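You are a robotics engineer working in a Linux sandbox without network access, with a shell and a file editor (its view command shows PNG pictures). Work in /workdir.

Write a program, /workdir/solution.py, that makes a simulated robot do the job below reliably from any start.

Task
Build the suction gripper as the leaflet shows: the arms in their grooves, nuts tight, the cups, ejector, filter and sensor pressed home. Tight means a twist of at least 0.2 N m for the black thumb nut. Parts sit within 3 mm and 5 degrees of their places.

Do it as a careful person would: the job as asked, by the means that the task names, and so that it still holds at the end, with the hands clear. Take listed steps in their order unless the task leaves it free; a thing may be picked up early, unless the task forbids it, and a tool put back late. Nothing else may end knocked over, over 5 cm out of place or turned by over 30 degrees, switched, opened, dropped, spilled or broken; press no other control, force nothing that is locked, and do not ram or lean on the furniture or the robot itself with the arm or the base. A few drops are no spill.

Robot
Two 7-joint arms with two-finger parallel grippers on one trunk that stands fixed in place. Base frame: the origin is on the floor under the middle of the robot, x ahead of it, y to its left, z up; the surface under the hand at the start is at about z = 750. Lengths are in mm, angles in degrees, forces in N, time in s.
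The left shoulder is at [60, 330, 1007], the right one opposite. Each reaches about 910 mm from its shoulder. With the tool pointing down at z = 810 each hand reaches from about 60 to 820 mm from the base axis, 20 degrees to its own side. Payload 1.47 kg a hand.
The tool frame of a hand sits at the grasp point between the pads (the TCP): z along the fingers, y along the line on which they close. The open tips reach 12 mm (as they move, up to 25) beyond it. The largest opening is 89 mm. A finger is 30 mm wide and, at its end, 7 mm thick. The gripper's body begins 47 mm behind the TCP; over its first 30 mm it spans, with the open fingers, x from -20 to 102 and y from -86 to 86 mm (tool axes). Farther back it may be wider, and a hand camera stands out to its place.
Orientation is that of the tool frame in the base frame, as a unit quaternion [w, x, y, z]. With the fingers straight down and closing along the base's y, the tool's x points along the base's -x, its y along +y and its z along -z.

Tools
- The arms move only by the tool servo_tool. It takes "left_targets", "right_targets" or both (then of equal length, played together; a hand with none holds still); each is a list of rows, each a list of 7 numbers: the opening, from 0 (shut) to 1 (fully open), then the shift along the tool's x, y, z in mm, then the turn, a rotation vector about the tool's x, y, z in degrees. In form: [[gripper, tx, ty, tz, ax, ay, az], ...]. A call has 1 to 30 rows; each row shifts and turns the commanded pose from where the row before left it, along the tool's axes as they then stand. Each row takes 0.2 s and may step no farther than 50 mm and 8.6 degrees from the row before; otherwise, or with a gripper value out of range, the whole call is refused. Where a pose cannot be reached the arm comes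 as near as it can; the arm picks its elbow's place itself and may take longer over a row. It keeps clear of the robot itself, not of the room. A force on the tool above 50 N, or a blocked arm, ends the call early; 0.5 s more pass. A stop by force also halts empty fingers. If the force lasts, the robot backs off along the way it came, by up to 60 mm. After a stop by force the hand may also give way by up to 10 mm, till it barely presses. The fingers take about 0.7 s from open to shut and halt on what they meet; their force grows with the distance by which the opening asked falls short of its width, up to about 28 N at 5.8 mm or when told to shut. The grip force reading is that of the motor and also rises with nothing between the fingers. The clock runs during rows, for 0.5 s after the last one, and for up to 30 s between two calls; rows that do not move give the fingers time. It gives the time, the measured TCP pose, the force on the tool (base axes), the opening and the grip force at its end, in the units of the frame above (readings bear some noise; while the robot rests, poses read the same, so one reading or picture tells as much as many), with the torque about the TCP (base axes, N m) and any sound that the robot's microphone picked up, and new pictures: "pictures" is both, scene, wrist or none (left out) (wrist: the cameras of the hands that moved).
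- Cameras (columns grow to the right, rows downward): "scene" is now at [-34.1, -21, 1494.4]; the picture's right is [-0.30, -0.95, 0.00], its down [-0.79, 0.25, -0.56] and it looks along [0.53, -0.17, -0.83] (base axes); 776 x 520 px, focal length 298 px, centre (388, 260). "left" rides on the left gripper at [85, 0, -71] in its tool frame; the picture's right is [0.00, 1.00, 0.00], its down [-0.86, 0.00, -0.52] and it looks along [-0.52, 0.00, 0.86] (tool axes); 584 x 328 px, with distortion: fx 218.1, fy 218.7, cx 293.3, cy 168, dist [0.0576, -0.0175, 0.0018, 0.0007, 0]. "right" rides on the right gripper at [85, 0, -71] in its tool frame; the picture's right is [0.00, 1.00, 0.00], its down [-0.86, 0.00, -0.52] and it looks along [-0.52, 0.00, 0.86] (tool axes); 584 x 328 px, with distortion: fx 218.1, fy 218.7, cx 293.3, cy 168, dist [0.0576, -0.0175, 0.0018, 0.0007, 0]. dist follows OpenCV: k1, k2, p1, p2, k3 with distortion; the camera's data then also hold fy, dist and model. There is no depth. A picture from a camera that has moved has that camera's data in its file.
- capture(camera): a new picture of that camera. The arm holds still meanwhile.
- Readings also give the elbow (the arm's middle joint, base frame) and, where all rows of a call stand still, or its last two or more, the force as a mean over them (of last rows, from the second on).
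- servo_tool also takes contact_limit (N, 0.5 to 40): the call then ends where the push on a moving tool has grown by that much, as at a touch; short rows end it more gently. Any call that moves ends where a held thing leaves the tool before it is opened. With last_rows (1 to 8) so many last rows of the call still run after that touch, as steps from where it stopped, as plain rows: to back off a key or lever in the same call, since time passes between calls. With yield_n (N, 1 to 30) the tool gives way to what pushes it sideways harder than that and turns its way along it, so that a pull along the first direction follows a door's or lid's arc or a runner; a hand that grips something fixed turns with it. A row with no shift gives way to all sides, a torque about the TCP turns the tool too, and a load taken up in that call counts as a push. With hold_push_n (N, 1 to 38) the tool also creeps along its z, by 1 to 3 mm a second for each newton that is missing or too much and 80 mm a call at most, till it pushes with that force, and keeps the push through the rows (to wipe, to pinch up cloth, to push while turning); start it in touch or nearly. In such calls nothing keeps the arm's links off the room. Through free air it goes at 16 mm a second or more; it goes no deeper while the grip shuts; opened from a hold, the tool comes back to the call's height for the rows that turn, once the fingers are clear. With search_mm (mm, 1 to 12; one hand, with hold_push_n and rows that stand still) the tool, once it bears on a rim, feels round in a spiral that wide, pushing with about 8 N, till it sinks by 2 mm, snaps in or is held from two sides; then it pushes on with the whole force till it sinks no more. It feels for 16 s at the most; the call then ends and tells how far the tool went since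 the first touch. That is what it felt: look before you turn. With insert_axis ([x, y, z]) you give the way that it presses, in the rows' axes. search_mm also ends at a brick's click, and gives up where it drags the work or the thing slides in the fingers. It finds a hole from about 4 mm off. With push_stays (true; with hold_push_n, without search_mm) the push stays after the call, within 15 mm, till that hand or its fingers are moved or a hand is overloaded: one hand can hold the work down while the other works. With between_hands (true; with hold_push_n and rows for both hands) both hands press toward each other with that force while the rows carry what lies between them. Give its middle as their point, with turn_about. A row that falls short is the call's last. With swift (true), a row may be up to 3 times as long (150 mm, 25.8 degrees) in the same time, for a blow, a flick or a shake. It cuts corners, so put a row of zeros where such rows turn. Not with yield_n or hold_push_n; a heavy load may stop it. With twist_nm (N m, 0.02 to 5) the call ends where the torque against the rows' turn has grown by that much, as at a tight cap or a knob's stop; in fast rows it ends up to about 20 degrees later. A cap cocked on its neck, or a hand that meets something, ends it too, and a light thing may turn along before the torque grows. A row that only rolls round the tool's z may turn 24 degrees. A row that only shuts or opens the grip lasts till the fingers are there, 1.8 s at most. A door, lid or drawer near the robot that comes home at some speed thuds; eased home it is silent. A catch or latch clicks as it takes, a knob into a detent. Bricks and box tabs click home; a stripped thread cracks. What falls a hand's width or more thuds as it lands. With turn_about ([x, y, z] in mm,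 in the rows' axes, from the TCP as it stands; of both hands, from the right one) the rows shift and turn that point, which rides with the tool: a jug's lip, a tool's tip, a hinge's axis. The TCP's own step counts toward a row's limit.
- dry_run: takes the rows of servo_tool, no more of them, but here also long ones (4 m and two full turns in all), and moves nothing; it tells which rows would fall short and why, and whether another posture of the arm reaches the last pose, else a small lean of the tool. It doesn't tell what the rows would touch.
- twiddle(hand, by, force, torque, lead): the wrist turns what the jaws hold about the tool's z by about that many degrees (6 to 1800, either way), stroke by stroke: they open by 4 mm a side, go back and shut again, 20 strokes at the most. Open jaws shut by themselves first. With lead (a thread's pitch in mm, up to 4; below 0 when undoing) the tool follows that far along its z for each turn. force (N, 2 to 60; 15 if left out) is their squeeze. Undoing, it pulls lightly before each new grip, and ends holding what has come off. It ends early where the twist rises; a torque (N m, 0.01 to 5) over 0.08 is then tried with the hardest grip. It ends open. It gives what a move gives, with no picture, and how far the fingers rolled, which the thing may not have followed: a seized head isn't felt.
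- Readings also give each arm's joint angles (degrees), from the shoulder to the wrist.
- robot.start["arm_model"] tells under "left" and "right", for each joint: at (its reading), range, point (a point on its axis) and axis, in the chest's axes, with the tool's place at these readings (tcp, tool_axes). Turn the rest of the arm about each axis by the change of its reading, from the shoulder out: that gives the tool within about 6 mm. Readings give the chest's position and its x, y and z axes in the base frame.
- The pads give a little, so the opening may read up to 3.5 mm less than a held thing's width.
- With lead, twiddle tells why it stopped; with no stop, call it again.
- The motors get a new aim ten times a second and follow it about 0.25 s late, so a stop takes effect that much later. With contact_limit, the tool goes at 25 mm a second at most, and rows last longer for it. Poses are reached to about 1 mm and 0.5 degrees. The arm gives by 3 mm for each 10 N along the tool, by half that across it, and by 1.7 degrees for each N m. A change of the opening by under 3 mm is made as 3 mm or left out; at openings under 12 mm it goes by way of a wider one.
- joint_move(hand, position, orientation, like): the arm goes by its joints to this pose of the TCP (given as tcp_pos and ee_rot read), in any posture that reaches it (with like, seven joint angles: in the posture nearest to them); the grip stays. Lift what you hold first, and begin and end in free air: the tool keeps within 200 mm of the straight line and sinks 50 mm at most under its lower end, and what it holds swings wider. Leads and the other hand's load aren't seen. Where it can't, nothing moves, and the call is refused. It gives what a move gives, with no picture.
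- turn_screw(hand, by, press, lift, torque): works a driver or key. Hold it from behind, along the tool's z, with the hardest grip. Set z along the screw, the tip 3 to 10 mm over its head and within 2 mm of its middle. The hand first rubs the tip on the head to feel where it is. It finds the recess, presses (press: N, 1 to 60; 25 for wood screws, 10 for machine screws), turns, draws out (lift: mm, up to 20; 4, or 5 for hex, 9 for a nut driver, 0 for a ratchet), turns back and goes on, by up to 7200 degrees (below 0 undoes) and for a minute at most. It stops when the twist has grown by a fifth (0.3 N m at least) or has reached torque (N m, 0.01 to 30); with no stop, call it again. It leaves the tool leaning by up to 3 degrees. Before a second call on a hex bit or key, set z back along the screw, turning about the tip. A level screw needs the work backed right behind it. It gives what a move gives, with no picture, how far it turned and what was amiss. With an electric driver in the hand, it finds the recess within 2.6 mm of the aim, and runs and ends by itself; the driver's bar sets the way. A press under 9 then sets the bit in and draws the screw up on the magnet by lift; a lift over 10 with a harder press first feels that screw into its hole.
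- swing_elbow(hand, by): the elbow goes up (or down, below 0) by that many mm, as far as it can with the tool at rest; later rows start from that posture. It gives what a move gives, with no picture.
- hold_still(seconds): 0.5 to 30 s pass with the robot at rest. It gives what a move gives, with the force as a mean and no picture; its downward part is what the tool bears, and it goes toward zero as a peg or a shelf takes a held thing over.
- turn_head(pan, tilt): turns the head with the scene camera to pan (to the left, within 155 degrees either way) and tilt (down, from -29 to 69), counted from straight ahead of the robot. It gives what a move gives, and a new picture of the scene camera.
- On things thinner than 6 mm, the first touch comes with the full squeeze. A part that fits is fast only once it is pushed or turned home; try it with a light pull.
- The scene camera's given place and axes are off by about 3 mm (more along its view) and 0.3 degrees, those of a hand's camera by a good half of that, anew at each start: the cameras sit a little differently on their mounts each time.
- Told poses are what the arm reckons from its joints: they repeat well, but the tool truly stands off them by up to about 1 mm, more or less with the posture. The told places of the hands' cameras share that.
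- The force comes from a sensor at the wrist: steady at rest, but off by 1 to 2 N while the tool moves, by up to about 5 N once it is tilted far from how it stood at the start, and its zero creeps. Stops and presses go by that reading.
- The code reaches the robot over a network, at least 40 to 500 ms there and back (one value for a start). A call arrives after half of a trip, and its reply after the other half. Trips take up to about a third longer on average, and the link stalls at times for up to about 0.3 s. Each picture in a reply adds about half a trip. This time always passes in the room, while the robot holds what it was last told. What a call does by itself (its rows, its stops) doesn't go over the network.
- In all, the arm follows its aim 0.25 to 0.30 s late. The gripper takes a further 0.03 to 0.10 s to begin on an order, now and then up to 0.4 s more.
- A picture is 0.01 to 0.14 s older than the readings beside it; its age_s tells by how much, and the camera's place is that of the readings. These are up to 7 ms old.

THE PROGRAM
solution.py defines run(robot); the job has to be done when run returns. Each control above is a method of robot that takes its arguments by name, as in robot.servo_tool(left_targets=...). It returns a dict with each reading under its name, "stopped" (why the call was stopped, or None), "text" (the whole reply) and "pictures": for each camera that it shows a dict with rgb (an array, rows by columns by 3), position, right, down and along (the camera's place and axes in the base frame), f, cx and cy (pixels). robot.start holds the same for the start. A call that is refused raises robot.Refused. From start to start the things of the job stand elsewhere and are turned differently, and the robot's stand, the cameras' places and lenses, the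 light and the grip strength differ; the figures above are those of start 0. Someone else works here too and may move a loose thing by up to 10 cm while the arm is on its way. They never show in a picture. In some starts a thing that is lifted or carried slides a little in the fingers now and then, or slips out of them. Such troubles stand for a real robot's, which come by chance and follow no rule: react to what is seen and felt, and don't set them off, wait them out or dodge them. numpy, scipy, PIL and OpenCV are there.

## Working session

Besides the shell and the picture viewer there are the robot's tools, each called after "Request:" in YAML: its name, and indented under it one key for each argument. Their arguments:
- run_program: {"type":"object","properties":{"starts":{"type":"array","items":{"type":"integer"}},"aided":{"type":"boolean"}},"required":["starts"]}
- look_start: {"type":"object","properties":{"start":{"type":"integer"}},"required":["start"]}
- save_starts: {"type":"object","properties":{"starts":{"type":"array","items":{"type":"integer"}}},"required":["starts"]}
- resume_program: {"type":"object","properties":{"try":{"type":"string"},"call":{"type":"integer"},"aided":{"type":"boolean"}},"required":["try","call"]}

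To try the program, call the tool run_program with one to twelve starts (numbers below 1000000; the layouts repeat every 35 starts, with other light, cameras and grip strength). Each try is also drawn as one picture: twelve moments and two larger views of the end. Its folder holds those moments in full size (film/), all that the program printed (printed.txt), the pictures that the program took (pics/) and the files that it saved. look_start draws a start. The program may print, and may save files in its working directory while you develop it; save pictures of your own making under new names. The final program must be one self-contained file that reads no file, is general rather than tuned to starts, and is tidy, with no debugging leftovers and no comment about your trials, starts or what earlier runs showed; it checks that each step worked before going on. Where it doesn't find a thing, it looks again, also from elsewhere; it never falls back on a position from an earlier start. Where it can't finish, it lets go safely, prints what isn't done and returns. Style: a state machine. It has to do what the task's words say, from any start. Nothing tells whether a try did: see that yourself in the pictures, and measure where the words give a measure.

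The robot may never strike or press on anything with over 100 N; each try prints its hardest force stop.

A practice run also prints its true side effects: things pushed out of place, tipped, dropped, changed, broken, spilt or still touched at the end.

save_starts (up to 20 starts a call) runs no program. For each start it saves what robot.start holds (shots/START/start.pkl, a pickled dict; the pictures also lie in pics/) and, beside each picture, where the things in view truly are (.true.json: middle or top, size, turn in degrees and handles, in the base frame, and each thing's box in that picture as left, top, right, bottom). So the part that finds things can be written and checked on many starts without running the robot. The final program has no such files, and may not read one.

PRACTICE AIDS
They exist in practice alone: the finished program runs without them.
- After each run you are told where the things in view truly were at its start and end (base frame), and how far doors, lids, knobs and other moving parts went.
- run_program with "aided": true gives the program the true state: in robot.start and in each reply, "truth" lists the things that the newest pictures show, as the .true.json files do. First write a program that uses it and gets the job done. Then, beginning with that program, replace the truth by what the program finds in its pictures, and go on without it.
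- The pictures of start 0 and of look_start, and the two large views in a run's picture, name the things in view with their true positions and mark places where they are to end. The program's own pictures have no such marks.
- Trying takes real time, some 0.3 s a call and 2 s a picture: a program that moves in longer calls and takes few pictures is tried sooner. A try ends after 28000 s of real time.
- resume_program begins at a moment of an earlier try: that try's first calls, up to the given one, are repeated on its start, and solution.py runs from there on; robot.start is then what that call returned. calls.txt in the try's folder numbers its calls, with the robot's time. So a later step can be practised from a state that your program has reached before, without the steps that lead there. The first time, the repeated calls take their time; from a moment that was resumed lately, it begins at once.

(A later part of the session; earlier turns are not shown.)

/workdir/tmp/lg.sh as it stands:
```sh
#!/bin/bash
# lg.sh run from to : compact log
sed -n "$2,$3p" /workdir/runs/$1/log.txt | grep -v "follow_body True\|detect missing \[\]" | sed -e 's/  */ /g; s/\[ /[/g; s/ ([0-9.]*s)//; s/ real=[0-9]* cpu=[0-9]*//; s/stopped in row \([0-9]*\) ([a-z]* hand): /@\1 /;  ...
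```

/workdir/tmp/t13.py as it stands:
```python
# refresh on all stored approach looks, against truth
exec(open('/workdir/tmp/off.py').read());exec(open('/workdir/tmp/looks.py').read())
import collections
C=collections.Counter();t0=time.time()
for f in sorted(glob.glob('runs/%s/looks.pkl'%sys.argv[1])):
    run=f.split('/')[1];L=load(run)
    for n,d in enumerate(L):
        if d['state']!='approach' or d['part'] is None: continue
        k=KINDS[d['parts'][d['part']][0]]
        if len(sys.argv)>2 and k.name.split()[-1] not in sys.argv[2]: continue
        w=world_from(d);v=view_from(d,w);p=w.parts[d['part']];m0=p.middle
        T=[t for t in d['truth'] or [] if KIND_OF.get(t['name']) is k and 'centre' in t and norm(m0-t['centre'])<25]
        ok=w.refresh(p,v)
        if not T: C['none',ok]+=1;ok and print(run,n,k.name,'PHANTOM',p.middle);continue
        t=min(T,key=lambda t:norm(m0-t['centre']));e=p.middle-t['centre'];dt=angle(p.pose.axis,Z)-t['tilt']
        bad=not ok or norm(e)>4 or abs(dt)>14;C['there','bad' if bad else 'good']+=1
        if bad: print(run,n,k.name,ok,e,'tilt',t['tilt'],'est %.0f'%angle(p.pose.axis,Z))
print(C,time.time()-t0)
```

```bash
cd /workdir; tmp/lg.sh 017_start67 99 345 200 | grep -v "^ #.* joint\|follow_arm\|line_up"
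```

```text
CHOOSE t=124 call=70
 pick ejector [725.5 -168.6 766.8] -> ejector stages 0: right c5.9 lean 0 alpha 90 roll 0 open 68 at [730.5 -168.7 785.8]
APPROACH t=124 call=70
 #73 r n1 d[0. 0. 0.] T1.3 p [731.3 -168.2 841.4] F [0.1 0.2 -0.4] w 68.0 
 #74 look 27
 refresh ejector True est [725.4 -168.3 767. ] tilt 89.5 yaw -90.9 | true err [-0.6 0.7 -0. ] tilt 90 yaw 178.0
 pick ejector [725.4 -168.3 767. ] -> ejector stages 0: right c3.0 lean 1 alpha 90 roll 1 open 68 at [730.4 -168.2 786. ]
GRASP t=134 call=74
 #75 r n1 d[-0.1 1. 0.1] T2.4 p [730.3 -167.3 841.1] F [0.1 0.1 -0.2] w 68.0 
 #76 r n9 d[-0. -0.4 -45. ] T2.5 p [730.2 -167.9 795.6] F [0.2 0.2 -0.1] w 68.0 
 #77 r n7 d[-0. -0.1 -10. ] T2.0 p [730.2 -168.3 786.2] F [0. 0. -0.1] w 68.0 
 #78 r n1 d[0. 0. 0.] T1.9 p [730.2 -168.3 786.2] F [0. 0. -0.1] w 46.0 
 #79 r n5 d[0. 0.1 15. ] T1.6 p [729.8 -168.2 801.1] F [0.1 -0.2 -0.3] w 46.0 
 #80 r n8 d[0. 0.4 40. ] T2.3 p [730.1 -168.2 841.2] F [0.1 0.1 -0.5] w 46.0 
CARRY t=147 call=80
 #81 look 28
 trace ejector q3.0 est [725.3 -167.8 821.7] tilt 89.4 yaw -91.2 | true err [-0.7 1.2 -0.3] tilt 88 yaw 164.0
LAY_DOWN t=147 call=81
LET_GO t=151 call=83
 #84 r n30 d[-0. 0. -44.9] T6.7 p [335. -349.8 793.2] F [-0.1 0. -0.1] w 46.0 
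 #85 r n29 d[-0. 0. -43.4] T3.0 p [334.7 -350.6 778.2] F [0.1 -0.1 0.6] w 46.0 @12 TOUCH
 #86 r n1 d[0. 0. 0.] T1.1 p [334.7 -350.6 778.2] F [0.1 0.2 0.1] w 68.0 
 #87 r n5 d[0. 0.1 15. ] T1.6 p [334.6 -350.5 793.9] F [-0.1 0.1 -0.2] w 68.0 
 #88 r n9 d[0. 0.3 40. ] T2.5 p [334.8 -350.1 833.3] F [-0.1 0.1 -0.3] w 68.0 
SEARCH t=166 call=88
 #90 r n1 d[0. 0. 0.] T1.0 p [347.4 -303.9 930.9] F [-0.5 -0.5 -1.1] w 88.8 
 #91 look 29
 #93 look 30
CHOOSE t=177 call=93
 pick long arm [670.5 239.1 781.5] -> right arm stages 2: left c23.3 lean 1 alpha 0 roll 0 open 42 at [670.4 239.1 790.5]
APPROACH t=177 call=93
 #96 l n1 d[0. 0. 0.] T1.3 p [670.1 239.2 845.4] F [-0.1 0. 0.2] w 41.6 
 #97 look 31
 refresh long arm True est [670.2 239. 781.3] tilt 0.5 yaw 9.4 | true err [-0.8 1. 1.3] tilt 0 yaw -80.0
 pick long arm [670.2 239. 781.3] -> right arm stages 2: left c20.4 lean 1 alpha 0 roll 0 open 42 at [670.2 239.1 790.3]
GRASP t=188 call=97
 #98 l n1 d[-0.3 0.4 -0.1] T2.1 p [670.1 239.1 845.5] F [0.1 0.1 0.2] w 41.6 
 #99 l n10 d[0.1 -0.4 -45. ] T2.7 p [670.5 239.6 800.3] F [-0.1 0.1 0.4] w 41.6 
 #100 l n7 d[0. -0.1 -10. ] T2.1 p [670.4 239.5 790.9] F [0. 0. 0.5] w 41.6 
 #101 l n1 d[0. 0. 0.] T1.3 p [670.5 239.1 791.3] F [0.1 -1.1 0.3] w 19.9 
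 #102 l n5 d[-0. 0.1 15. ] T1.7 p [669.8 239. 805.4] F [-0.2 0.3 -1.3] w 19.9 
 #103 l n8 d[-0.1 0.3 40. ] T2.2 p [670. 239.1 845.6] F [0. 0.2 -1.3] w 19.9 
CARRY t=200 call=103
 #104 look 32
 trace long arm q1.9 est [669.8 239.1 836. ] tilt 0.4 yaw -170.7 | true err [-0.2 0.1 1. ] tilt 0 yaw -81.0
 place None tilt 0 left c17.6 lean 0 alpha 0 roll 0 open 42 at [320.4 9.8 782.6]
PRINT the left arm was stopped on its way: stopped (left hand): the held thing left the tool; the commanded pose is now the measured one. 
RECOVER t=202 call=105
LET_GO t=202 call=105
 #106 l n1 d[0. 0. 0.] T2.1 p [504. 55.2 876.1] F [0.1 -0.1 0.1] w 42.4 
 #107 l n6 d[-0. 0.1 15. ] T1.8 p [509.9 66.9 888.4] F [0.2 -0.2 0.1] w 42.4 
 #108 l n8 d[-0. 0.4 40. ] T2.3 p [509.4 67. 928.5] F [0. 0.1 0.2] w 42.4 
SEARCH t=208 call=108
 #110 l n1 d[0. 0. 0.] T1.7 p [482.4 122.7 927.3] F [-0.1 -0.2 0.3] w 88.4 
 #111 look 33
 #113 look 34
 detect missing [('long arm', 1)]
CHOOSE t=215 call=113
 pick long arm [558.8 91.1 796.9] -> right arm stages 1: right c8.8 lean 4 alpha 0 roll -0 open 42 at [558.3 91. 805.8]
APPROACH t=215 call=113
 #117 r n1 d[0. 0. 0.] T1.3 p [558. 90.8 861.1] F [-0.2 0.3 0.1] w 42.0 
 #118 look 35
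 refresh long arm True est [556. 90.2 790.8] tilt 7.8 yaw 6.5 | true err [-1. 0.2 -2.2] tilt 8 yaw -84.0
 pick long arm [556. 90.2 790.8] -> right arm stages 1: right c7.5 lean 8 alpha 0 roll -5 open 42 at [555.1 89.4 799.7]
GRASP t=231 call=118
 #119 r n1 d[-2.6 -5.8 -6.3] T1.6 p [555.7 85.6 855.8] F [-0.3 1.3 0. ] w 42.0 
 #120 r n9 d[-0.5 3.7 -44.8] T2.6 p [555.8 89. 809.6] F [0. 0.5 0. ] w 42.0 
 #121 r n7 d[-0.1 0.8 -10. ] T2.2 p [554.9 89.1 800.2] F [0.1 0.6 0. ] w 42.0 
 #122 r n1 d[0. 0. 0.] T1.2 p [554.9 89. 800.1] F [0. 0.5 0.1] w 20.4 
 #123 r n6 d[0.2 -1.2 14.9] T1.9 p [555.3 87.6 815. ] F [0. 0.4 -1.8] w 20.4 
 #124 r n8 d[0.4 -3.3 39.9] T2.2 p [555.5 85. 854.8] F [0.3 0.5 -1.6] w 20.4 
CARRY t=242 call=124
 #125 look 36
 trace long arm q2.0 est [556. 86.4 846.4] tilt 8.7 yaw -173.6 | true err [-2. 0.4 -1.6] tilt 8 yaw -84.0
 place right arm tilt 0 right c2.2 lean 1 alpha 1 roll -1 open 42 at [641.2 -231.5 855.4]
MOUNT t=246 call=127
 #128 look 37
 trace long arm q1.8 est [640.7 -228.6 900.9] tilt 0.5 yaw -179.8 | true err [-1.3 0.4 -1.1] tilt 4 yaw -90.0
 #129 r n4 d[-1.4 -2.2 -15.4] T2.7 p [639.5 -233.5 893.9] F [-0.3 0. -1.6] w 20.4 
 #130 look 38
 trace long arm q1.7 est [639.8 -232.7 885.2] tilt 0.1 yaw -179.8 | true err [-0.2 0.3 -1.8] tilt 5 yaw -90.0
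 #131 r n2 d[-0.3 2. -7.7] T1.5 p [639.5 -231.6 886.6] F [-0.2 0. -1.5] w 20.4 
 #132 look 39
 trace long arm q1.7 est [639.7 -230.8 877.8] tilt 0.3 yaw -179.8 | true err [-1.3 0.2 -1.2] tilt 4 yaw -90.0
 #133 r n1 d[-0.3 0. -0.3] T1.4 p [639.6 -231.7 886.7] F [-0.2 -0.1 -1.5] w 20.4 
INSERT t=252 call=133
 #134 r n22 d[0. -0. -32.9] T3.8 p [639.3 -231.3 869. ] F [0.4 1.2 -0.3] w 20.4 @16 TOUCH
 #135 r n3 d[0. 0. 0.] T4.8 p [639. -230.4 855.2] F [-0.2 -0.7 -0.1] w 19.9 the right tool went since the first touch: [-0.2, 1.2, -13.9] | @3 it sank and bears again, or is held from two sides
 #136 r n1 d[0. 0. 0.] T1.1 p [639. -230.3 855.2] F [-0.2 0. -0.1] w 42.4 
 #137 r n5 d[0. -0. 15.] T1.6 p [639.2 -230.6 870.1] F [-0.5 -0.1 -0.5] w 42.4 
 #138 r n9 d[0. -0. 40.] T2.5 p [638.8 -230.3 909.7] F [-0.2 0. -0.1] w 42.4 
VERIFY t=266 call=138
 #139 look 40
 #142 r n1 d[0. 0. 0.] T1.3 p [604.8 -206.9 905.9] F [1.1 -0.6 1. ] w 88.4 
 #143 look 41
 trace long arm q1.6 est [639.8 -230.5 846.6] tilt 0.1 yaw 0.0 | true err [-0.2 1.5 -0.4] tilt 0 yaw -90.0
 follow_part right arm [0.1 0.1 0.1] 0.1
PRINT The right arm is in place. 
CHOOSE t=270 call=143
 pick short arm [673.8 87.5 768. ] -> middle arm stages 3: right c48.9 lean 15 alpha 90 roll 0 open 42 at [666.3 102.4 792.1]
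APPROACH t=270 call=143
 #146 r n1 d[0. 0. 0.] T1.3 p [666.2 102.7 847.1] F [0.1 0.4 0.3] w 42.4 
 #147 look 42
 refresh short arm True est [673.7 88.5 767.9] tilt 90.0 yaw 4.2 | true err [-0.3 0.5 -0.1] tilt 90 yaw 95.0
 pick short arm [673.7 88.5 767.9] -> middle arm stages 3: right c46.8 lean 15 alpha 90 roll 0 open 42 at [666.1 103.5 792.1]
GRASP t=280 call=147
 #148 r n1 d[-0.1 1. -0. ] T2.2 p [666.3 103.8 847.4] F [0.2 0.3 0.3] w 42.4 
 #149 r n9 d[-0. 0. -45.] T2.4 p [665.8 103.5 802.9] F [0.2 0.3 0.6] w 42.4 
 #150 r n7 d[-0. -0. -10.] T2.1 p [665.6 103.6 792.3] F [0.3 0.3 0.5] w 42.4 
 #151 r n1 d[0. 0. 0.] T1.2 p [665.4 103.7 792.3] F [0. 0.7 0.7] w 14.1 
 #152 r n5 d[-0. 0. 15.] T1.7 p [665.9 103.2 807.2] F [0.5 0.2 -0.7] w 14.1 
 #153 r n8 d[0. 0. 40.] T2.3 p [665.7 103.3 847.2] F [0. 0.4 -0.9] w 14.1 
CARRY t=292 call=153
 #154 look 43
 trace short arm q2.1 est [673.7 88.3 822.8] tilt 90.4 yaw -176.1 | true err [-1.3 1.3 -0.2] tilt 90 yaw 98.0
 place None tilt 90 right c43.8 lean 14 alpha 90 roll 0 open 42 at [333.2 16. 784.4]
SET_DOWN t=295 call=155
 #156 look 44
 trace short arm q2.0 est [339.2 0.1 787. ] tilt 89.8 yaw 180.0 | true err [-1.8 1.1 -0. ] tilt 90 yaw -146.0
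 #157 r n5 d[0.8 -0.2 -21.1] T2.2 p [333.6 16. 790.5] F [0.3 0.4 -0.5] w 14.1 
 #158 r n5 d[-0. 0. -6.5] T1.8 p [334.6 16.1 784.7] F [0. 0.5 0.4] w 14.1 @5 TOUCH
 #159 r n1 d[0. 0. 0.] T1.1 p [334.7 16.1 784.7] F [0.3 0.5 0.7] w 41.6 
 #160 r n6 d[-0. 0.1 15. ] T2.0 p [334.3 15.9 799.9] F [0.3 0.4 0.4] w 41.6 
 #161 r n9 d[-0. 0.2 40. ] T2.5 p [333.9 16.4 839.5] F [0.1 0.7 0.4] w 41.6 
CHOOSE t=304 call=161
 pick short arm [340. 0. 759.8] -> middle arm stages 2: right c33.3 lean 45 alpha 45 roll 0 open 42 at [390. -22.1 781.1]
APPROACH t=304 call=161
 #163 look 45
 refresh short arm True est [341.9 0.3 760.3] tilt 90.0 yaw 0.2 | true err [-1.1 0.3 0.3] tilt 90 yaw 90.0
 pick short arm [341.9 0.3 760.3] -> middle arm stages 2: right c30.4 lean 45 alpha 45 roll 0 open 42 at [391.8 -21.6 781.9]
GRASP t=312 call=163
 #164 r n1 d[1.4 0.4 0.8] T2.0 p [390.7 -21.4 837.2] F [0.9 3. -1.9] w 41.6 
 #165 r n10 d[0.3 0. -45. ] T2.6 p [391.8 -21.6 792. ] F [0.6 3.1 -1.9] w 41.6 
 #166 r n7 d[0.1 0. -10. ] T2.1 p [391.8 -21.4 782.1] F [0.8 2.8 -1.5] w 41.6 
 #167 r n1 d[0. 0. 0.] T1.3 p [391.7 -21.5 781.9] F [1. 2.9 -1.6] w 12.4 
 #168 r n6 d[-0.1 -0. 15. ] T1.8 p [391.6 -21.8 797.5] F [0.7 2.9 -3. ] w 12.4 
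 #169 r n9 d[-0.3 -0. 40. ] T2.5 p [391.3 -22. 836.4] F [0.8 2.8 -3. ] w 12.4 
CARRY t=325 call=169
 #170 look 46
 place None tilt 12 right c18.4 lean 33 alpha 45 roll 0 open 42 at [356.2 -50. 801.3]
SET_DOWN t=330 call=171
 #172 look 47
 #173 r n5 d[0.8 0.1 -21. ] T1.8 p [356.9 -49.8 807.4] F [-0.5 -0.2 -2.8] w 12.4 
 #174 r n5 d[-0. -0. -6.5] T1.7 p [356.5 -50.1 801.3] F [-0.8 -0.2 -3. ] w 12.4 
 #175 r n1 d[0. 0. 0.] T1.3 p [356.4 -50.2 801.2] F [-0.8 -0.2 -1.9] w 42.4 
 #176 r n6 d[0. 0. 15.] T1.8 p [356.4 -50.2 816.7] F [-0.4 -0.2 -2.1] w 42.4 
 #177 r n9 d[0. 0.1 40. ] T2.5 p [356.8 -50. 856.2] F [-0.9 -0.1 -2.1] w 42.4 
CHOOSE t=339 call=177
 pick short arm [340. 0. 772.3] -> middle arm stages 1: right c7.5 lean 0 alpha 0 roll 0 open 42 at [340. 0. 781.3]
APPROACH t=339 call=177
 #180 look 48
 refresh short arm True est [341.5 -0.7 772.3] tilt 0.0 yaw 86.9 | true err [-0.5 0.3 0.3] tilt 0 yaw 177.0
 pick short arm [341.5 -0.7 772.3] -> middle arm stages 1: right c5.0 lean 0 alpha 0 roll 0 open 42 at [341.5 -0.7 781.3]
GRASP t=342 call=180
 #181 r n1 d[1.5 -0.7 0. ] T1.9 p [341.9 -1.2 836.8] F [-0.1 0. 0.1] w 42.4 
 #182 r n9 d[0. 0. -45.] T2.4 p [341.3 -0.4 791.7] F [0. 0.1 0.1] w 42.4 
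 #183 r n7 d[0. 0. -10.] T2.1 p [341.5 -0.5 781.6] F [0.1 0.1 0.1] w 42.4 
 #184 r n1 d[0. 0. 0.] T1.3 p [341.4 -0.4 781.7] F [-0.3 0.3 0.2] w 19.9 
 #185 r n5 d[-0. -0. 15.] T1.6 p [341.4 -0.1 796.6] F [-0.2 0. -1.3] w 19.9 
 #186 r n8 d[-0. -0. 40.] T2.3 p [341.3 -0.7 837.5] F [-0.2 0.1 -1.1] w 19.9 
CARRY t=354 call=186
 #187 look 49
 trace short arm q1.8 est [341.3 -0.5 827.6] tilt 0.3 yaw -93.3 | true err [-0.7 0.5 -0.4] tilt 0 yaw 177.0
 place middle arm tilt 0 right c2.9 lean 0 alpha 0 roll 0 open 42 at [639.6 -118.2 856. ]
PRINT the right arm was stopped on its way: stopped (right hand): the held thing left the tool; the commanded pose is now the measured one. 
RECOVER t=357 call=188
LET_GO t=357 call=188
 #189 r n1 d[0. 0. 0.] T1.2 p [582.3 -138. 1040.7] F [-0.1 0. 0.1] w 42.0 
 #190 r n6 d[0. -0.1 15. ] T1.9 p [582.1 -137.9 1055.8] F [-0.2 0.1 -0.2] w 42.0 
 #191 r n9 d[0. -0.2 40. ] T2.5 p [582. -138.1 1095.1] F [-0.1 0.1 -0.2] w 42.0 
SEARCH t=362 call=191
 #193 r n1 d[0. 0. 0.] T1.3 p [578.7 -104.6 884.6] F [2.6 -0.1 0.8] w 88.8 
 #194 look 50
 #196 look 51
 trace short arm q-1.7 est [638.3 -117.9 846.2] tilt 0.2 yaw 0.3 | true err [66.3 34.1 31.2] tilt 41 yaw 109.0
 follow_part middle arm [-0.3 0.2 -0.8] 0.2
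 #198 look 52
 #201 look 53
CHOOSE t=378 call=201
 pick short arm [532.3 278.1 769.5] -> middle arm stages 0: none
PRINT There is no way to take the short arm where it lies. 
SEARCH t=378 call=201
 #202 look 54
 #204 look 55
 trace short arm q-2.2 est [638.9 -119.5 846.1] tilt 0.5 yaw -0.1 | true err [66.9 32.5 31.1] tilt 41 yaw 109.0
 follow_part middle arm [-0.5 -0.5 -0.3] 0.4
 #206 look 56
 #208 look 57
 #210 look 58
```

```bash
cd /workdir; for d in runs/017_start*; do s=${d##*_}; echo "== $s $(tail -1 $d/log.txt)"; grep -n "PRINT" $d/log.txt | grep -v "is in place" | cut -c1-130 | head -12; done 2>&1 | grep -v "no way to take the orange"
```

```text
== start10 END t=2295 real=4387 cpu=224
1018:PRINT The filter is not where it was. 
1063:PRINT The filter is not where it was. 
1125:PRINT the filter met nothing at its place. 
1155:PRINT the filter met nothing at its place. 
1375:PRINT The filter is not where it was. 
1398:PRINT There is no way to take the filter where it lies. 
1513:PRINT The filter is not where it was. 
1586:PRINT Not done: filter, sensor. 
== start12 END t=1651 real=3334 cpu=134
526:PRINT the left arm was stopped on its way: stopped (left hand): the held thing left the tool; the commanded pose is now the me
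1320:PRINT The gripper is built. 
== start19 END t=1547 real=3100 cpu=114
316:PRINT the thumb nut is not in the fingers. 
1201:PRINT The gripper is built. 
== start2 END t=1513 real=3104 cpu=114
644:PRINT the blue cup is not in the fingers. 
1239:PRINT The gripper is built. 
== start21 END t=2036 real=3855 cpu=164
197:PRINT the right hand was held back. 
1382:PRINT The gripper is built. 
== start25 END t=2052 real=3960 cpu=168
246:PRINT the thumb nut is not in the fingers. 
1146:PRINT The filter is not where it was. 
1272:PRINT The filter is not in its place. 
1307:PRINT the left hand was held back. 
1310:PRINT the left hand was held back. 
1313:PRINT the left hand was held back. 
1554:PRINT The gripper is built. 
== start28 END t=1988 real=3829 cpu=161
294:PRINT the left arm was stopped on its way: stopped (left hand): the held thing left the tool; the commanded pose is now the me
335:PRINT the thumb nut is not in the fingers. 
1064:PRINT the left arm was stopped on its way: stopped (left hand): the held thing left the tool; the commanded pose is now the m
1223:PRINT the right arm was stopped on its way: stopped (right hand): the held thing left the tool; the commanded pose is now the
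1438:PRINT The gripper is built. 
== start29 END t=1926 real=3624 cpu=141
296:PRINT the thumb nut is not in the fingers. 
1034:PRINT the right arm was stopped on its way: stopped (right hand): the held thing left the tool; the commanded pose is now the
1341:PRINT The gripper is built. 
== start31 END t=1742 real=3458 cpu=148
69:PRINT the fingers met something 5 mm short of the long arm. 
120:PRINT the left arm was stopped on its way: stopped (left hand): the held thing left the tool; the commanded pose is now the me
167:PRINT the right arm was stopped on its way: stopped (right hand): the held thing left the tool; the commanded pose is now the 
539:PRINT joint_move was refused: it found no way there; nothing moved. 
1177:PRINT the left arm was stopped on its way: stopped (left hand): the held thing left the tool; the commanded pose is now the m
1385:PRINT The gripper is built. 
== start33 END t=1703 real=3471 cpu=165
188:PRINT the long arm is not in the fingers. 
1367:PRINT The gripper is built. 
== start67 END t=1062 real=1824 cpu=245
158:PRINT the left arm was stopped on its way: stopped (left hand): the held thing left the tool; the commanded pose is now the me
305:PRINT the right arm was stopped on its way: stopped (right hand): the held thing left the tool; the commanded pose is now the 
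331:PRINT There is no way to take the short arm where it lies. 
442:PRINT The short arm is not where it was. 
498:PRINT There is no way to take the short arm where it lies. 
540:PRINT The short arm is not where it was. 
603:PRINT The short arm is not where it was. 
625:PRINT There is no way to take the short arm where it lies. 
660:PRINT There is no way to take the short arm where it lies. 
703:PRINT The short arm is not where it was. 
730:PRINT The short arm is not where it was. 
759:PRINT The short arm is not where it was. 
== start7 END t=1743 real=3547 cpu=126
318:PRINT the thumb nut is not in the fingers. 
880:PRINT the orange cup did not go in. 
944:PRINT The far cup of the middle arm is not in its place. 
```

```bash
cd /workdir; f(){ echo "=== $1"; tmp/lg.sh 017_start$1 $(($2-$3)) $(($2+$4)) 170 | grep -v "follow_arm\|line_up"; }; f 19 316 9 0; f 25 246 8 0; f 28 335 8 0; f 29 296 8 0; f 7 318 8 0; f 2 644 8 0; f 33 188 9 0; f 12 526 6 3;  f 28 294 6 3; f 28 1064 6 3; f 28 1223 6 3; f 29 1034 6 3; f 31 120 6 3; f 31 167 6 3; f 31 1177 6 3
```

```text
=== 19
 #179 l n1 d[0. 0. 0.] T1.4 p [429.6 179.2 839.4] F [0.3 0.2 0.2] w 48.7 
 #180 look 46
 refresh thumb nut True est [435. 180.3 760.2] tilt 0.0 yaw 0.0 | true err [0. -0.7 1.2] tilt 0 yaw 42.0
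 pick thumb nut [435. 180.3 760.2] -> right nut stages 1: left c7.6 lean 15 alpha 15 roll 0 open 49 at [429.4 179.3 784.9]
GRASP t=453 call=180
 #181 l n1 d[-0.3 0.2 0.2] T2.1 p [429.5 179.3 839.4] F [0.6 -0.1 0. ] w 48.7 
 #182 l n9 d[-0. -0. -45.] T2.5 p [429.1 179.2 794.6] F [0.5 0.2 0.1] w 48.7 
 #183 l n7 d[0. -0. -10.] T2.0 p [429. 178.9 785. ] F [0.4 0.3 0.4] w 48.7 
 #184 l n1 d[0. 0. 0.] T1.3 p [428.9 179.2 784.8] F [0.5 0.5 0.5] w 0.0 
PRINT the thumb nut is not in the fingers. 
=== 25
 #138 look 37
 refresh thumb nut True est [485. 161.5 767.7] tilt 0.7 yaw 180.0 | true err [0. -0.5 0.7] tilt 0 yaw -121.0
 pick thumb nut [485. 161.5 767.7] -> left nut stages 1: left c4.1 lean 1 alpha 0 roll 0 open 49 at [484.8 161.5 790.2]
GRASP t=262 call=138
 #139 l n1 d[-0.5 -0.5 0.3] T2.3 p [484.9 161.2 845.7] F [0.3 -0.2 -0.1] w 48.8 
 #140 l n10 d[0.1 -0.2 -45. ] T2.8 p [485.2 161.6 799.8] F [0.4 0.3 -0.4] w 48.8 
 #141 l n7 d[0. -0.1 -10. ] T2.1 p [485.2 161.5 789.9] F [0.1 -0.1 0.1] w 48.8 
 #142 l n1 d[0. 0. 0.] T1.4 p [485.3 161.4 790.2] F [0.1 -0.2 0.1] w 0.0 
PRINT the thumb nut is not in the fingers. 
=== 28
 #192 look 47
 refresh thumb nut True est [526.1 243.6 771.8] tilt 90.0 yaw 87.1 | true err [1.1 0.6 0.8] tilt 90 yaw 134.0
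 pick thumb nut [526.1 243.6 771.8] -> left nut stages 2: left c20.4 lean 45 alpha 45 roll 0 open 49 at [527. 261.9 793.8]
GRASP t=390 call=192
 #193 l n1 d[0.4 0.5 0. ] T2.3 p [526.7 262.2 848.3] F [-0.2 0.2 0.4] w 48.9 
 #194 l n9 d[0. 0. -45.] T2.6 p [527.1 262.3 804.2] F [-0.1 0.5 0.2] w 48.9 
 #195 l n7 d[-0. 0. -10.] T2.3 p [526.6 262.3 794. ] F [-0.2 0.4 0.3] w 48.9 
 #196 l n1 d[0. 0. 0.] T1.4 p [526.5 262.4 794.1] F [-0.2 0.2 0.3] w 0.0 
PRINT the thumb nut is not in the fingers. 
=== 29
 #169 look 41
 refresh thumb nut True est [592.3 259.8 767.7] tilt 0.0 yaw 0.0 | true err [0.3 -0.2 0.7] tilt 0 yaw 72.0
 pick thumb nut [592.3 259.8 767.7] -> left nut stages 1: left c5.6 lean 15 alpha 15 roll 0 open 49 at [591.9 259.8 791.8]
GRASP t=356 call=169
 #170 l n2 d[-0.2 0.1 -0. ] T2.8 p [591.8 259.6 847.3] F [-0.3 -0.1 0. ] w 48.8 
 #171 l n9 d[0. -0. -45.] T2.7 p [591.7 259.6 802.2] F [-0.2 0. 0. ] w 48.8 
 #172 l n7 d[0. -0. -10.] T2.3 p [591.5 259.8 792.1] F [-0.3 0. 0.1] w 48.8 
 #173 l n1 d[0. 0. 0.] T1.6 p [591.6 259.8 792.2] F [-0.2 0. 0.1] w 0.0 
PRINT the thumb nut is not in the fingers. 
=== 7
 #185 look 45
 refresh thumb nut True est [456.9 76.9 768.3] tilt 0.1 yaw 169.9 | true err [-0.1 -0.1 1.3] tilt 0 yaw -30.0
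 pick thumb nut [456.9 76.9 768.3] -> right nut stages 1: right c4.6 lean 0 alpha 0 roll 0 open 49 at [456.9 77. 790.8]
GRASP t=458 call=185
 #186 r n1 d[-0.1 -0.9 0.2] T1.8 p [456.7 77.1 845.5] F [1. -0.1 0.3] w 48.8 
 #187 r n10 d[0. -0. -45.] T2.6 p [456.7 76.7 800.9] F [0.9 -0.3 0.2] w 48.8 
 #188 r n7 d[0. -0. -10.] T2.0 p [457. 77.2 790.5] F [0.6 -0.1 0.7] w 48.8 
 #189 r n1 d[0. 0. 0.] T1.3 p [457. 77.3 790.7] F [0.4 -0.6 0.5] w 0.0 
PRINT the thumb nut is not in the fingers. 
=== 2
 #369 look 86
 refresh blue cup True est [583.9 -421. 774.3] tilt 0.0 yaw 0.0 | true err [-0.1 -0. 0.3] tilt 0 yaw -67.0
 pick blue cup [583.9 -421. 774.3] -> far cup of the right arm stages 1: right c2.5 lean 0 alpha 0 roll 0 open 52 at [583.9 -421. 796.3]
GRASP t=999 call=369
 #370 r n2 d[0.1 -0.2 -0.1] T2.1 p [584. -420.9 851.7] F [-0.1 -0.1 -0.6] w 51.5 
 #371 r n9 d[0. 0. -45.] T2.4 p [584.1 -421. 806.2] F [0. 0.4 -0.7] w 51.5 
 #372 r n7 d[0. -0. -10.] T2.0 p [584. -420.9 796.4] F [-0.1 0.2 -0.3] w 51.5 
 #373 r n1 d[0. 0. 0.] T1.2 p [584. -420.9 796.5] F [-0.1 0.1 -0.3] w 0.0 
PRINT the blue cup is not in the fingers. 
=== 33
 #112 r n1 d[0. 0. 0.] T1.4 p [339.9 -50.2 837.9] F [0.1 0.2 0.2] w 42.9 
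 #113 look 27
 refresh long arm True est [333. -32.3 779.6] tilt 14.3 yaw 15.9 | true err [-3. -4.3 7.6] tilt 0 yaw 106.0
 pick long arm [333. -32.3 779.6] -> right arm stages 1: right c8.2 lean 14 alpha 0 roll -14 open 42 at [333.3 -34.5 788.3]
GRASP t=210 call=113
 #114 r n4 d[-2.6 3.3 3.7] T2.3 p [337.5 -47.1 842.4] F [0. 0.6 0.1] w 42.9 
 #115 r n9 d[-3.1 10.5 -43.6] T2.4 p [334.1 -36.3 798.1] F [0.1 0.3 0.5] w 42.9 
 #116 r n7 d[-0.7 2.3 -9.7] T2.1 p [333.4 -34.7 789.2] F [0. 0.3 0.5] w 42.9 
 #117 r n1 d[0. 0. 0.] T1.2 p [333.4 -34.9 789.6] F [-0.1 -0.3 1.9] w 0.0 
PRINT the long arm is not in the fingers. 
=== 12
 #312 l n8 d[0. 0. 40.] T2.3 p [375.9 -185.4 842.3] F [0.3 0.4 0.2] w 16.8 
CARRY t=943 call=312
 #313 look 72
 trace blue cup q-3.0 est [379.4 -189.5 820.6] tilt 0.3 yaw -76.9 | true err [-29.6 35.5 39.6] tilt 124 yaw -133.0
 place far cup of the left arm tilt 0 left c4.3 lean 15 alpha 15 roll -0 open 52 at [713.9 96. 900.6]
 #314 joint l T1.0 p [376. -185.4 842.1] F [0.2 0.2 0.1] w 0.0 stopped (left hand): the held thing left the tool
PRINT the left arm was stopped on its way: stopped (left hand): the held thing left the tool; the commanded pose is now the measured one. 
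RECOVER t=944 call=314
LET_GO t=944 call=314
 #315 l n1 d[0. 0. 0.] T1.2 p [376. -185.4 842.1] F [0.3 0.3 0.1] w 52.4 
=== 28
 #170 l n8 d[-0. 0.1 40. ] T2.5 p [518.4 222.9 845.6] F [0. 0.1 0.1] w 18.8 
CARRY t=343 call=170
 #171 look 42
 trace thumb nut q1.5 est [518.1 222.5 827.6] tilt 0.6 yaw 179.5 | true err [-6.9 -20.5 56.6] tilt 90 yaw 134.0
 place left nut tilt 0 left c1.4 lean 0 alpha 0 roll 0 open 49 at [641.7 92.3 867.5]
 #172 joint l T1.6 p [518.3 222.9 845.3] F [0.1 0.2 0.1] w 0.0 stopped (left hand): the held thing left the tool
PRINT the left arm was stopped on its way: stopped (left hand): the held thing left the tool; the commanded pose is now the measured one. 
RECOVER t=344 call=172
LET_GO t=344 call=172
 #173 l n1 d[0. 0. 0.] T1.5 p [518.3 222.9 845.3] F [0.2 0.1 0.1] w 48.9 
=== 28
 #594 l n8 d[-0. -0. 40.] T2.5 p [399.4 -280.8 833.8] F [-0.4 0.3 0.5] w 18.1 
CARRY t=1538 call=594
 #595 look 137
 trace ejector q3.9 est [399.5 -300.6 816. ] tilt 90.4 yaw 88.8 | true err [0.5 -0.6 2. ] tilt 90 yaw 1.0
 place ejector tilt 0 left c7.9 lean 30 alpha 30 roll 1 open 40 at [647.1 34.9 868. ]
 #596 joint l T3.0 p [420.4 -265. 883.8] F [1.4 -0.3 2.4] w 0.0 stopped (left hand): the held thing left the tool
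PRINT the left arm was stopped on its way: stopped (left hand): the held thing left the tool; the commanded pose is now the measured one. 
RECOVER t=1541 call=596
LET_GO t=1541 call=596
 #597 l n1 d[0. 0. 0.] T1.5 p [420.7 -263.9 882.7] F [-0.5 0.6 0.8] w 40.0 
=== 28
CARRY t=1741 call=691
 #692 look 155
 trace filter q2.5 est [490. -40.8 824.6] tilt 90.7 yaw -58.3 | true err [0. -0.8 0.6] tilt 91 yaw -143.0
 place None tilt 89 right c32.8 lean 2 alpha 91 roll 0 open 44 at [411.8 -1.2 781.9]
 #693 joint r T2.5 p [439.3 -72.8 904.1] F [-0.4 -1. 0.6] w 21.6 
 #694 joint r T3.0 p [423.6 -23.1 842.8] F [-0.7 -0.5 0.3] w 0.0 heard: thud | stopped (right hand): the held thing left the tool
PRINT the right arm was stopped on its way: stopped (right hand): the held thing left the tool; the commanded pose is now the measured one. 
RECOVER t=1746 call=694
LET_GO t=1746 call=694
 #695 r n1 d[0. 0. 0.] T1.5 p [423.5 -22.9 843.9] F [-0.1 -1.1 0.7] w 44.0 
=== 29
 #581 r n8 d[-0. 0. 40.] T2.5 p [419.7 19.2 833.3] F [-0.6 0. -0.5] w 18.0 
CARRY t=1573 call=581
 #582 look 130
 trace ejector q3.3 est [419.4 -0.3 813.6] tilt 90.4 yaw 90.3 | true err [-0.6 -0.3 0.6] tilt 90 yaw -177.0
 place ejector tilt 0 right c7.9 lean 30 alpha 30 roll -0 open 40 at [695.7 -14.1 867.3]
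 #583 joint r T4.0 p [456.3 -118.1 1017.8] F [-1.3 -1.2 1.6] w 0.0 heard: thud | stopped (right hand): the held thing left the tool
PRINT the right arm was stopped on its way: stopped (right hand): the held thing left the tool; the commanded pose is now the measured one. 
RECOVER t=1577 call=583
LET_GO t=1577 call=583
 #584 r n1 d[0. 0. 0.] T1.6 p [455.1 -115.5 1014.2] F [-1. 0.2 -0.4] w 40.0 
=== 31
 #76 l n9 d[1. -0.2 40. ] T2.4 p [320.4 -47.1 835.6] F [0. 0.1 -1.4] w 20.1 
CARRY t=165 call=76
 #77 look 18
 trace long arm q2.2 est [319.8 -47.4 826.3] tilt 1.5 yaw 78.8 | true err [-0.2 0.6 -0.7] tilt 0 yaw 169.0
 place left arm tilt 0 left c2.9 lean 0 alpha 1 roll 0 open 42 at [639.4 -8. 857.5]
 #78 joint l T2.1 p [433.2 -72.6 882.6] F [2.5 2.2 1.2] w 0.0 stopped (left hand): the held thing left the tool
PRINT the left arm was stopped on its way: stopped (left hand): the held thing left the tool; the commanded pose is now the measured one. 
RECOVER t=167 call=78
LET_GO t=167 call=78
 #79 l n1 d[0. 0. 0.] T1.2 p [427.6 -74.8 880.5] F [-0.3 -0.1 -0.1] w 42.2 
=== 31
 #103 r n8 d[-0. 0. 40.] T2.2 p [397.1 -75.4 837. ] F [0.1 0. -1.8] w 20.1 
CARRY t=213 call=103
 #104 look 24
 trace long arm q2.1 est [396.6 -75.3 827. ] tilt 0.4 yaw 101.0 | true err [-0.4 -0.3 0. ] tilt 0 yaw -169.0
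 place left arm tilt 0 right c3.0 lean 1 alpha 1 roll 0 open 42 at [641.2 -8.5 856.7]
 #105 joint r T2.2 p [495.8 -29.4 887.5] F [0.9 2.6 1. ] w 0.0 stopped (right hand): the held thing left the tool
PRINT the right arm was stopped on its way: stopped (right hand): the held thing left the tool; the commanded pose is now the measured one. 
RECOVER t=216 call=105
LET_GO t=216 call=105
 #106 r n1 d[0. 0. 0.] T1.3 p [494.6 -32.2 887.3] F [0. 0. -0.2] w 41.4 
=== 31
 #667 look 147
 trace filter q1.9 est [400.2 -1. 815.3] tilt 89.0 yaw 30.1 | true err [-0.8 -0. -0.7] tilt 90 yaw 122.0
 place filter tilt 0 left c11.7 lean 30 alpha 30 roll 0 open 44 at [598.1 -48.4 870.3]
 #668 joint l T1.8 p [374.8 51.2 897.5] F [0. 1.4 -0.3] w 21.7 
 #670 joint l T3.9 p [479. 33. 908.] F [-0.4 0.5 -0.1] w 21.7 
 #671 joint l T1.9 p [507.9 19. 949. ] F [-0.5 0.7 2.1] w 0.0 heard: thud | stopped (left hand): the held thing left the tool
PRINT the left arm was stopped on its way: stopped (left hand): the held thing left the tool; the commanded pose is now the measured one. 
RECOVER t=1546 call=671
LET_GO t=1546 call=671
 #672 l n1 d[0. 0. 0.] T1.3 p [508.6 20.3 947.7] F [-0.2 0.8 0.2] w 43.7 
```

```bash
cd /workdir; tmp/lg.sh 017_start25 1130 1345 170 | grep -v "follow_arm\|line_up\|^ #.* joint"
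```

```text
 #635 l n2 d[-0.5 1.9 0. ] T1.1 p [528.1 -225.1 797.5] F [0.4 -2. -0.6] w 20.0 
 #636 l n4 d[1. -3.9 -0. ] T1.6 p [528.7 -226.5 797.4] F [-3.2 2.7 0.5] w 20.0 
 #637 l n2 d[-0.5 1.9 0. ] T1.1 p [528.6 -225.3 797.3] F [-1.4 0.6 0. ] w 20.0 
 #638 l n1 d[0. 0. 0.] T1.2 p [528.7 -225.3 797.3] F [-0.4 0.7 0.1] w 44.0 
 #639 l n6 d[-0. 0. 15.] T2.0 p [528.5 -225.5 811.8] F [-0.4 0.4 0.2] w 44.0 
 #640 l n9 d[-0. 0.1 40. ] T2.5 p [528.7 -225.2 852.4] F [-0.5 0.4 -0.2] w 44.0 
CHOOSE t=1570 call=640
 pick filter [551.2 -219.9 783.1] -> filter stages 1: right c7.9 lean 0 alpha 0 roll -0 open 44 at [551.2 -219.9 803.6]
APPROACH t=1570 call=640
 #645 r n1 d[0. 0. 0.] T1.5 p [551.6 -219.3 859.1] F [-0.9 0.5 0.2] w 44.0 
 #646 look 145
 refresh filter False est [519.9 -225.4 802.4] tilt 89.2 yaw -2.3 | true err [-31.1 -5.4 21.4] tilt 0 yaw -158.0
PRINT The filter is not where it was. 
SEARCH t=1581 call=646
 #649 r n1 d[0. 0. 0.] T1.3 p [451.3 -160.9 911.5] F [-3. -0.1 0.2] w 88.3 
 #650 look 146
 #653 look 147
 detect missing [('filter', 1)]
 detect missing [('filter', 1)]
 detect missing [('filter', 1)]
CHOOSE t=1595 call=653
SEARCH t=1595 call=653
 #655 look 148
 #657 look 149
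 #659 look 150
 #661 look 151
 #663 look 152
 #666 l n1 d[0. 0. 0.] T1.3 p [464.6 135.5 1011. ] F [-0.4 0.7 -0.3] w 88.8 
 #667 look 153
 #669 look 154
 #671 look 155
 #673 look 156
 #675 look 157
 detect missing [('filter', 1)]
 detect missing [('filter', 1)]
 detect missing [('filter', 1)]
CHOOSE t=1648 call=675
SEARCH t=1648 call=675
 #677 look 158
 #679 look 159
 #681 look 160
 #683 look 161
 #685 look 162
 #688 look 163
 #690 look 164
 #692 look 165
 #694 look 166
 detect missing [('filter', 1)]
CHOOSE t=1693 call=694
 pick filter [549.3 -219.9 782.4] -> filter stages 1: right c5.7 lean 0 alpha 0 roll 0 open 44 at [554. -218.3 800.9]
APPROACH t=1693 call=694
 #696 r n1 d[0. 0. 0.] T2.1 p [553.7 -218.8 855.9] F [-0.6 0.5 0.2] w 43.5 
 #697 look 167
 refresh filter True est [550.2 -219.5 782.3] tilt 0.2 yaw 65.7 | true err [-0.8 0.5 1.3] tilt 0 yaw -158.0
 pick filter [550.2 -219.5 782.3] -> filter stages 1: right c4.8 lean 0 alpha 0 roll 0 open 44 at [545.5 -221. 801.8]
GRASP t=1703 call=697
 #698 r n1 d[-8.6 -2.6 0.9] T2.2 p [545. -220.5 856.8] F [-0.4 0.7 0.3] w 43.5 
 #699 r n9 d[0. -0.1 -45. ] T2.6 p [544.8 -220.9 811.6] F [-0.7 0.5 0.6] w 43.5 
 #700 r n7 d[0. -0. -10.] T2.1 p [545.3 -220.9 802.2] F [-0.5 0.6 0.6] w 43.5 
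 #701 r n1 d[0. 0. 0.] T1.4 p [545.2 -221. 802.2] F [-0.5 0.3 0.7] w 21.1 
 #702 r n5 d[-0. 0. 15.] T1.7 p [545.8 -221. 817. ] F [-0.5 0.6 0.3] w 21.1 
 #703 r n8 d[-0. 0.1 40. ] T2.4 p [545.2 -221.1 857.1] F [-0.5 0.3 0.4] w 21.1 
CARRY t=1716 call=703
 #704 look 168
 trace filter q2.6 est [550.2 -219.5 837.1] tilt 0.3 yaw 166.3 | true err [0.2 -0.5 0.1] tilt 0 yaw -158.0
 place filter tilt 0 right c3.2 lean 0 alpha 0 roll -0 open 44 at [612.5 30.9 867.5]
MOUNT t=1721 call=707
 #708 look 169
 trace filter q1.7 est [613.4 35.9 884.7] tilt 0.3 yaw 103.2 | true err [-0.6 -0.1 0.7] tilt 0 yaw -101.0
 #709 r n4 d[0. -0.5 -15.8] T2.1 p [612.2 30.6 888.4] F [-0.5 0.3 0.7] w 21.1 
 #710 look 170
 trace filter q1.7 est [613.6 36.1 868.2] tilt 0.1 yaw 58.3 | true err [-0.4 0.1 0.2] tilt 0 yaw -101.0
 #711 r n2 d[-0.1 -0.2 -7.7] T1.7 p [612.4 30.6 880.9] F [-0.3 0.7 0.8] w 21.1 
 #712 look 171
 trace filter q1.7 est [613.4 36.2 860.4] tilt 0.5 yaw -111.1 | true err [-0.6 0.2 0.4] tilt 0 yaw -101.0
 #713 r n1 d[0. -0.1 0.3] T1.7 p [612.3 30.5 880.9] F [-0.7 0.2 0.6] w 21.1 
INSERT t=1726 call=713
 #714 r n10 d[-0. -0. -14.4] T2.0 p [612.6 30.8 876.6] F [-0.2 0.9 1.2] w 21.1 @6 TOUCH
 #715 r n4 d[-0.5 -0. -2.6] T1.7 p [612.7 30.8 876.3] F [-1.3 0.9 3.5] w 21.1 
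 #716 r n5 d[-1.1 0.2 -3.4] T1.8 p [612.4 30.6 875. ] F [-0.6 0.5 6.8] w 21.1 
 #717 r n7 d[-0.9 -0.4 -5.1] T2.1 p [612.1 30.5 873.3] F [-0.3 0.7 10.3] w 21.1 
 #718 r n7 d[-0.6 -0.3 -5. ] T2.2 p [612. 30.5 872.4] F [-1. -0.5 14.8] w 21.1 
 #719 r n7 d[-0.6 -0.9 -5.3] T2.2 p [612.1 30.3 867.5] F [-1. 0.5 16.2] w 21.1 heard: snap
 #720 r n17 d[2.5 2. 12.9] T4.1 p [612.3 30.4 867.6] F [3.2 3.6 -1.3] w 21.1 
 #721 r n2 d[0.6 1.1 -0.5] T1.2 p [612.3 30.4 867.6] F [2.4 2.4 -1. ] w 21.1 
 #722 r n2 d[0.6 0.5 -0.5] T1.1 p [612.5 30.5 867.7] F [-1.1 -1.3 1.5] w 21.1 
 #723 r n1 d[0. 0. 0.] T1.2 p [612.7 31.8 867.6] F [-0.2 0.5 0.5] w 44.0 
 #724 r n5 d[0.1 -0. 15. ] T1.8 p [612.9 31.6 882.7] F [-0.3 0.4 0.5] w 44.0 
 #725 r n9 d[0.3 -0.1 40. ] T2.5 p [612.7 31.5 922.5] F [-0.4 0.6 0.2] w 44.0 
VERIFY t=1750 call=725
 #726 look 172
 #729 r n1 d[0. 0. 0.] T1.3 p [612.5 35.6 919.9] F [-0.4 0.4 0.7] w 88.8 
 #730 look 173
 trace filter q-0.7 est [613.5 36.3 847.8] tilt 0.2 yaw -56.4 | true err [-0.5 0.3 -0.2] tilt 0 yaw -101.0
 follow_part filter [-0.1 0.3 1. ] 0.1
PRINT The filter is not in its place. 
SEARCH t=1756 call=730
 #731 look 174
 #734 look 175
 trace filter q0.1 est [613.5 36.3 846.4] tilt 1.3 yaw 94.1 | true err [-0.5 0.3 -1.6] tilt 0 yaw -101.0
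 follow_part filter [0.1 -0.3 0.4] 1.3
 #738 look 176
 #741 look 177
 detect missing [('filter', 1)]
 detect missing [('filter', 1)]
CHOOSE t=1779 call=741
 pick filter [614. 35.7 848.2] -> filter stages 1: left c7.1 lean 0 alpha 0 roll 0 open 44 at [614. 35.7 868.7]
APPROACH t=1779 call=741
 #744 l n1 d[0. 0. 0.] T1.4 p [613.8 35.6 924.3] F [-0.3 0.6 0.3] w 44.0 
 #745 look 178
 refresh filter True est [616.1 31.3 857.5] tilt 1.0 yaw -72.5 | true err [2.1 -4.7 9.5] tilt 0 yaw -101.0
 pick filter [616.1 31.3 857.5] -> filter stages 1: left c4.7 lean 1 alpha 0 roll 0 open 44 at [616.2 31. 878. ]
GRASP t=1788 call=745
 #746 l n1 d[2.2 -4.7 9.2] T2.2 p [616. 31.2 933.3] F [-0.4 0.9 0.4] w 44.0 
 #747 l n9 d[0. 0. -45.] T2.6 p [615.9 31.1 887.2] F [-0.7 0.6 0.7] w 44.0 
 #748 l n7 d[0. 0. -10.] T2.1 p [616.3 31. 878.2] F [-0.3 0.9 0.8] w 44.0 
 #749 l n1 d[0. 0. 0.] T1.2 p [616.3 31.1 878.2] F [-0.7 0.7 0.6] w 21.6 
 #750 l n5 d[0. -0. 15.] T1.5 p [616.1 31.6 879.8] F [-2. 1.4 2.5] w 21.6 @4 TOUCH
PRINT the left hand was held back. 
RECOVER t=1798 call=750
 #751 l n6 d[-0. -0. 15.] T1.7 p [615.7 31.9 880.4] F [-1.5 1.5 1.4] w 21.6 @5 TOUCH
PRINT the left hand was held back. 
RECOVER t=1800 call=751
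 #752 l n6 d[-0. -0. 15.] T1.7 p [616.7 29.9 887.1] F [-1.5 0.7 5.3] w 21.6 heard: pop | @5 TOUCH
PRINT the left hand was held back. 
RECOVER t=1801 call=752
 #753 l n5 d[-0.1 -0. 15. ] T1.8 p [616.3 30.8 896.6] F [-0.4 0.9 0.2] w 21.6 
 #754 l n9 d[-0.2 -0.1 40. ] T2.5 p [615.9 31.3 935.9] F [-0.4 0.4 0.3] w 21.6 
LAY_DOWN t=1806 call=754
LET_GO t=1809 call=756
 #757 l n30 d[0. -0. -45.] T6.8 p [400.1 0.2 808.1] F [-0.5 0.7 0. ] w 21.6 
 #758 l n30 d[0. -0. -45.] T2.1 p [399.6 0.7 800.9] F [-0.7 0.2 1. ] w 21.6 @7 TOUCH
 #759 l n1 d[0. 0. 0.] T1.4 p [399.6 0.7 800.9] F [-0.4 0.4 0.4] w 44.5 
 #760 l n5 d[-0. -0. 15.] T1.7 p [399.5 0.8 815.9] F [-0.6 0.6 0.5] w 44.5 
 #761 l n9 d[-0. -0. 40.] T2.6 p [399.8 0.8 855.7] F [-0.7 0.7 0.4] w 44.5 
SEARCH t=1823 call=761
 #764 l n1 d[0. 0. 0.] T1.4 p [592.3 35.8 917.3] F [-0.4 0.8 0.2] w 88.3 
 #765 look 179
 #768 look 180
 trace filter q-0.9 est [614.6 35.1 847.3] tilt 1.5 yaw -31.0 | true err [216.6 29.1 75.3] tilt 0 yaw -101.0
 follow_part filter [-0. -0.1 0.2] 1.3
 #771 look 181
 #773 look 182
```

```bash
cd /workdir; cp -r src src_017; (python tmp/t13.py '017_start[12]*' > tmp/a.txt 2>&1 &  python tmp/t13.py '017_start[367]*' > tmp/b.txt 2>&1; wait); cat tmp/a.txt tmp/b.txt
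```

```text
017_start10 129 filter True [ 9.86 -9.27  0.31] tilt 90 est 89
017_start10 130 filter False [ 9.86 -9.27  0.31] tilt 90 est 89
017_start10 133 filter True [ 9.8  -9.41  0.31] tilt 90 est 89
017_start10 134 filter True [ 1.88 -3.37 11.36] tilt 90 est 8
017_start10 135 filter True [  8.83 -10.24  -1.78] tilt 90 est 89
017_start10 136 filter False [ 2.26 -2.85 11.15] tilt 90 est 3
017_start10 139 filter True [10.19 -9.48  0.44] tilt 90 est 88
017_start10 140 filter True [ 10.19 -10.87   0.49] tilt 90 est 88
017_start25 145 filter False [-31.07  -5.39  21.38] tilt 0 est 89
017_start25 178 filter True [ 2.08 -4.71  9.45] tilt 0 est 1
017_start29 85 blue cup PHANTOM [ 339.34 -356.17  763.32]
Counter({('there', 'good'): 174, ('there', 'bad'): 10, ('none', np.False_): 2, ('none', True): 1}) 80.92956924438477
017_start33 27 long arm True [-2.95 -4.27  7.55] tilt 0 est 14
017_start7 27 short arm True [ 1.53 -0.25  4.42] tilt 5 est 0
Counter({('there', 'good'): 65, ('none', np.False_): 6, ('there', 'bad'): 2}) 46.256110429763794
```

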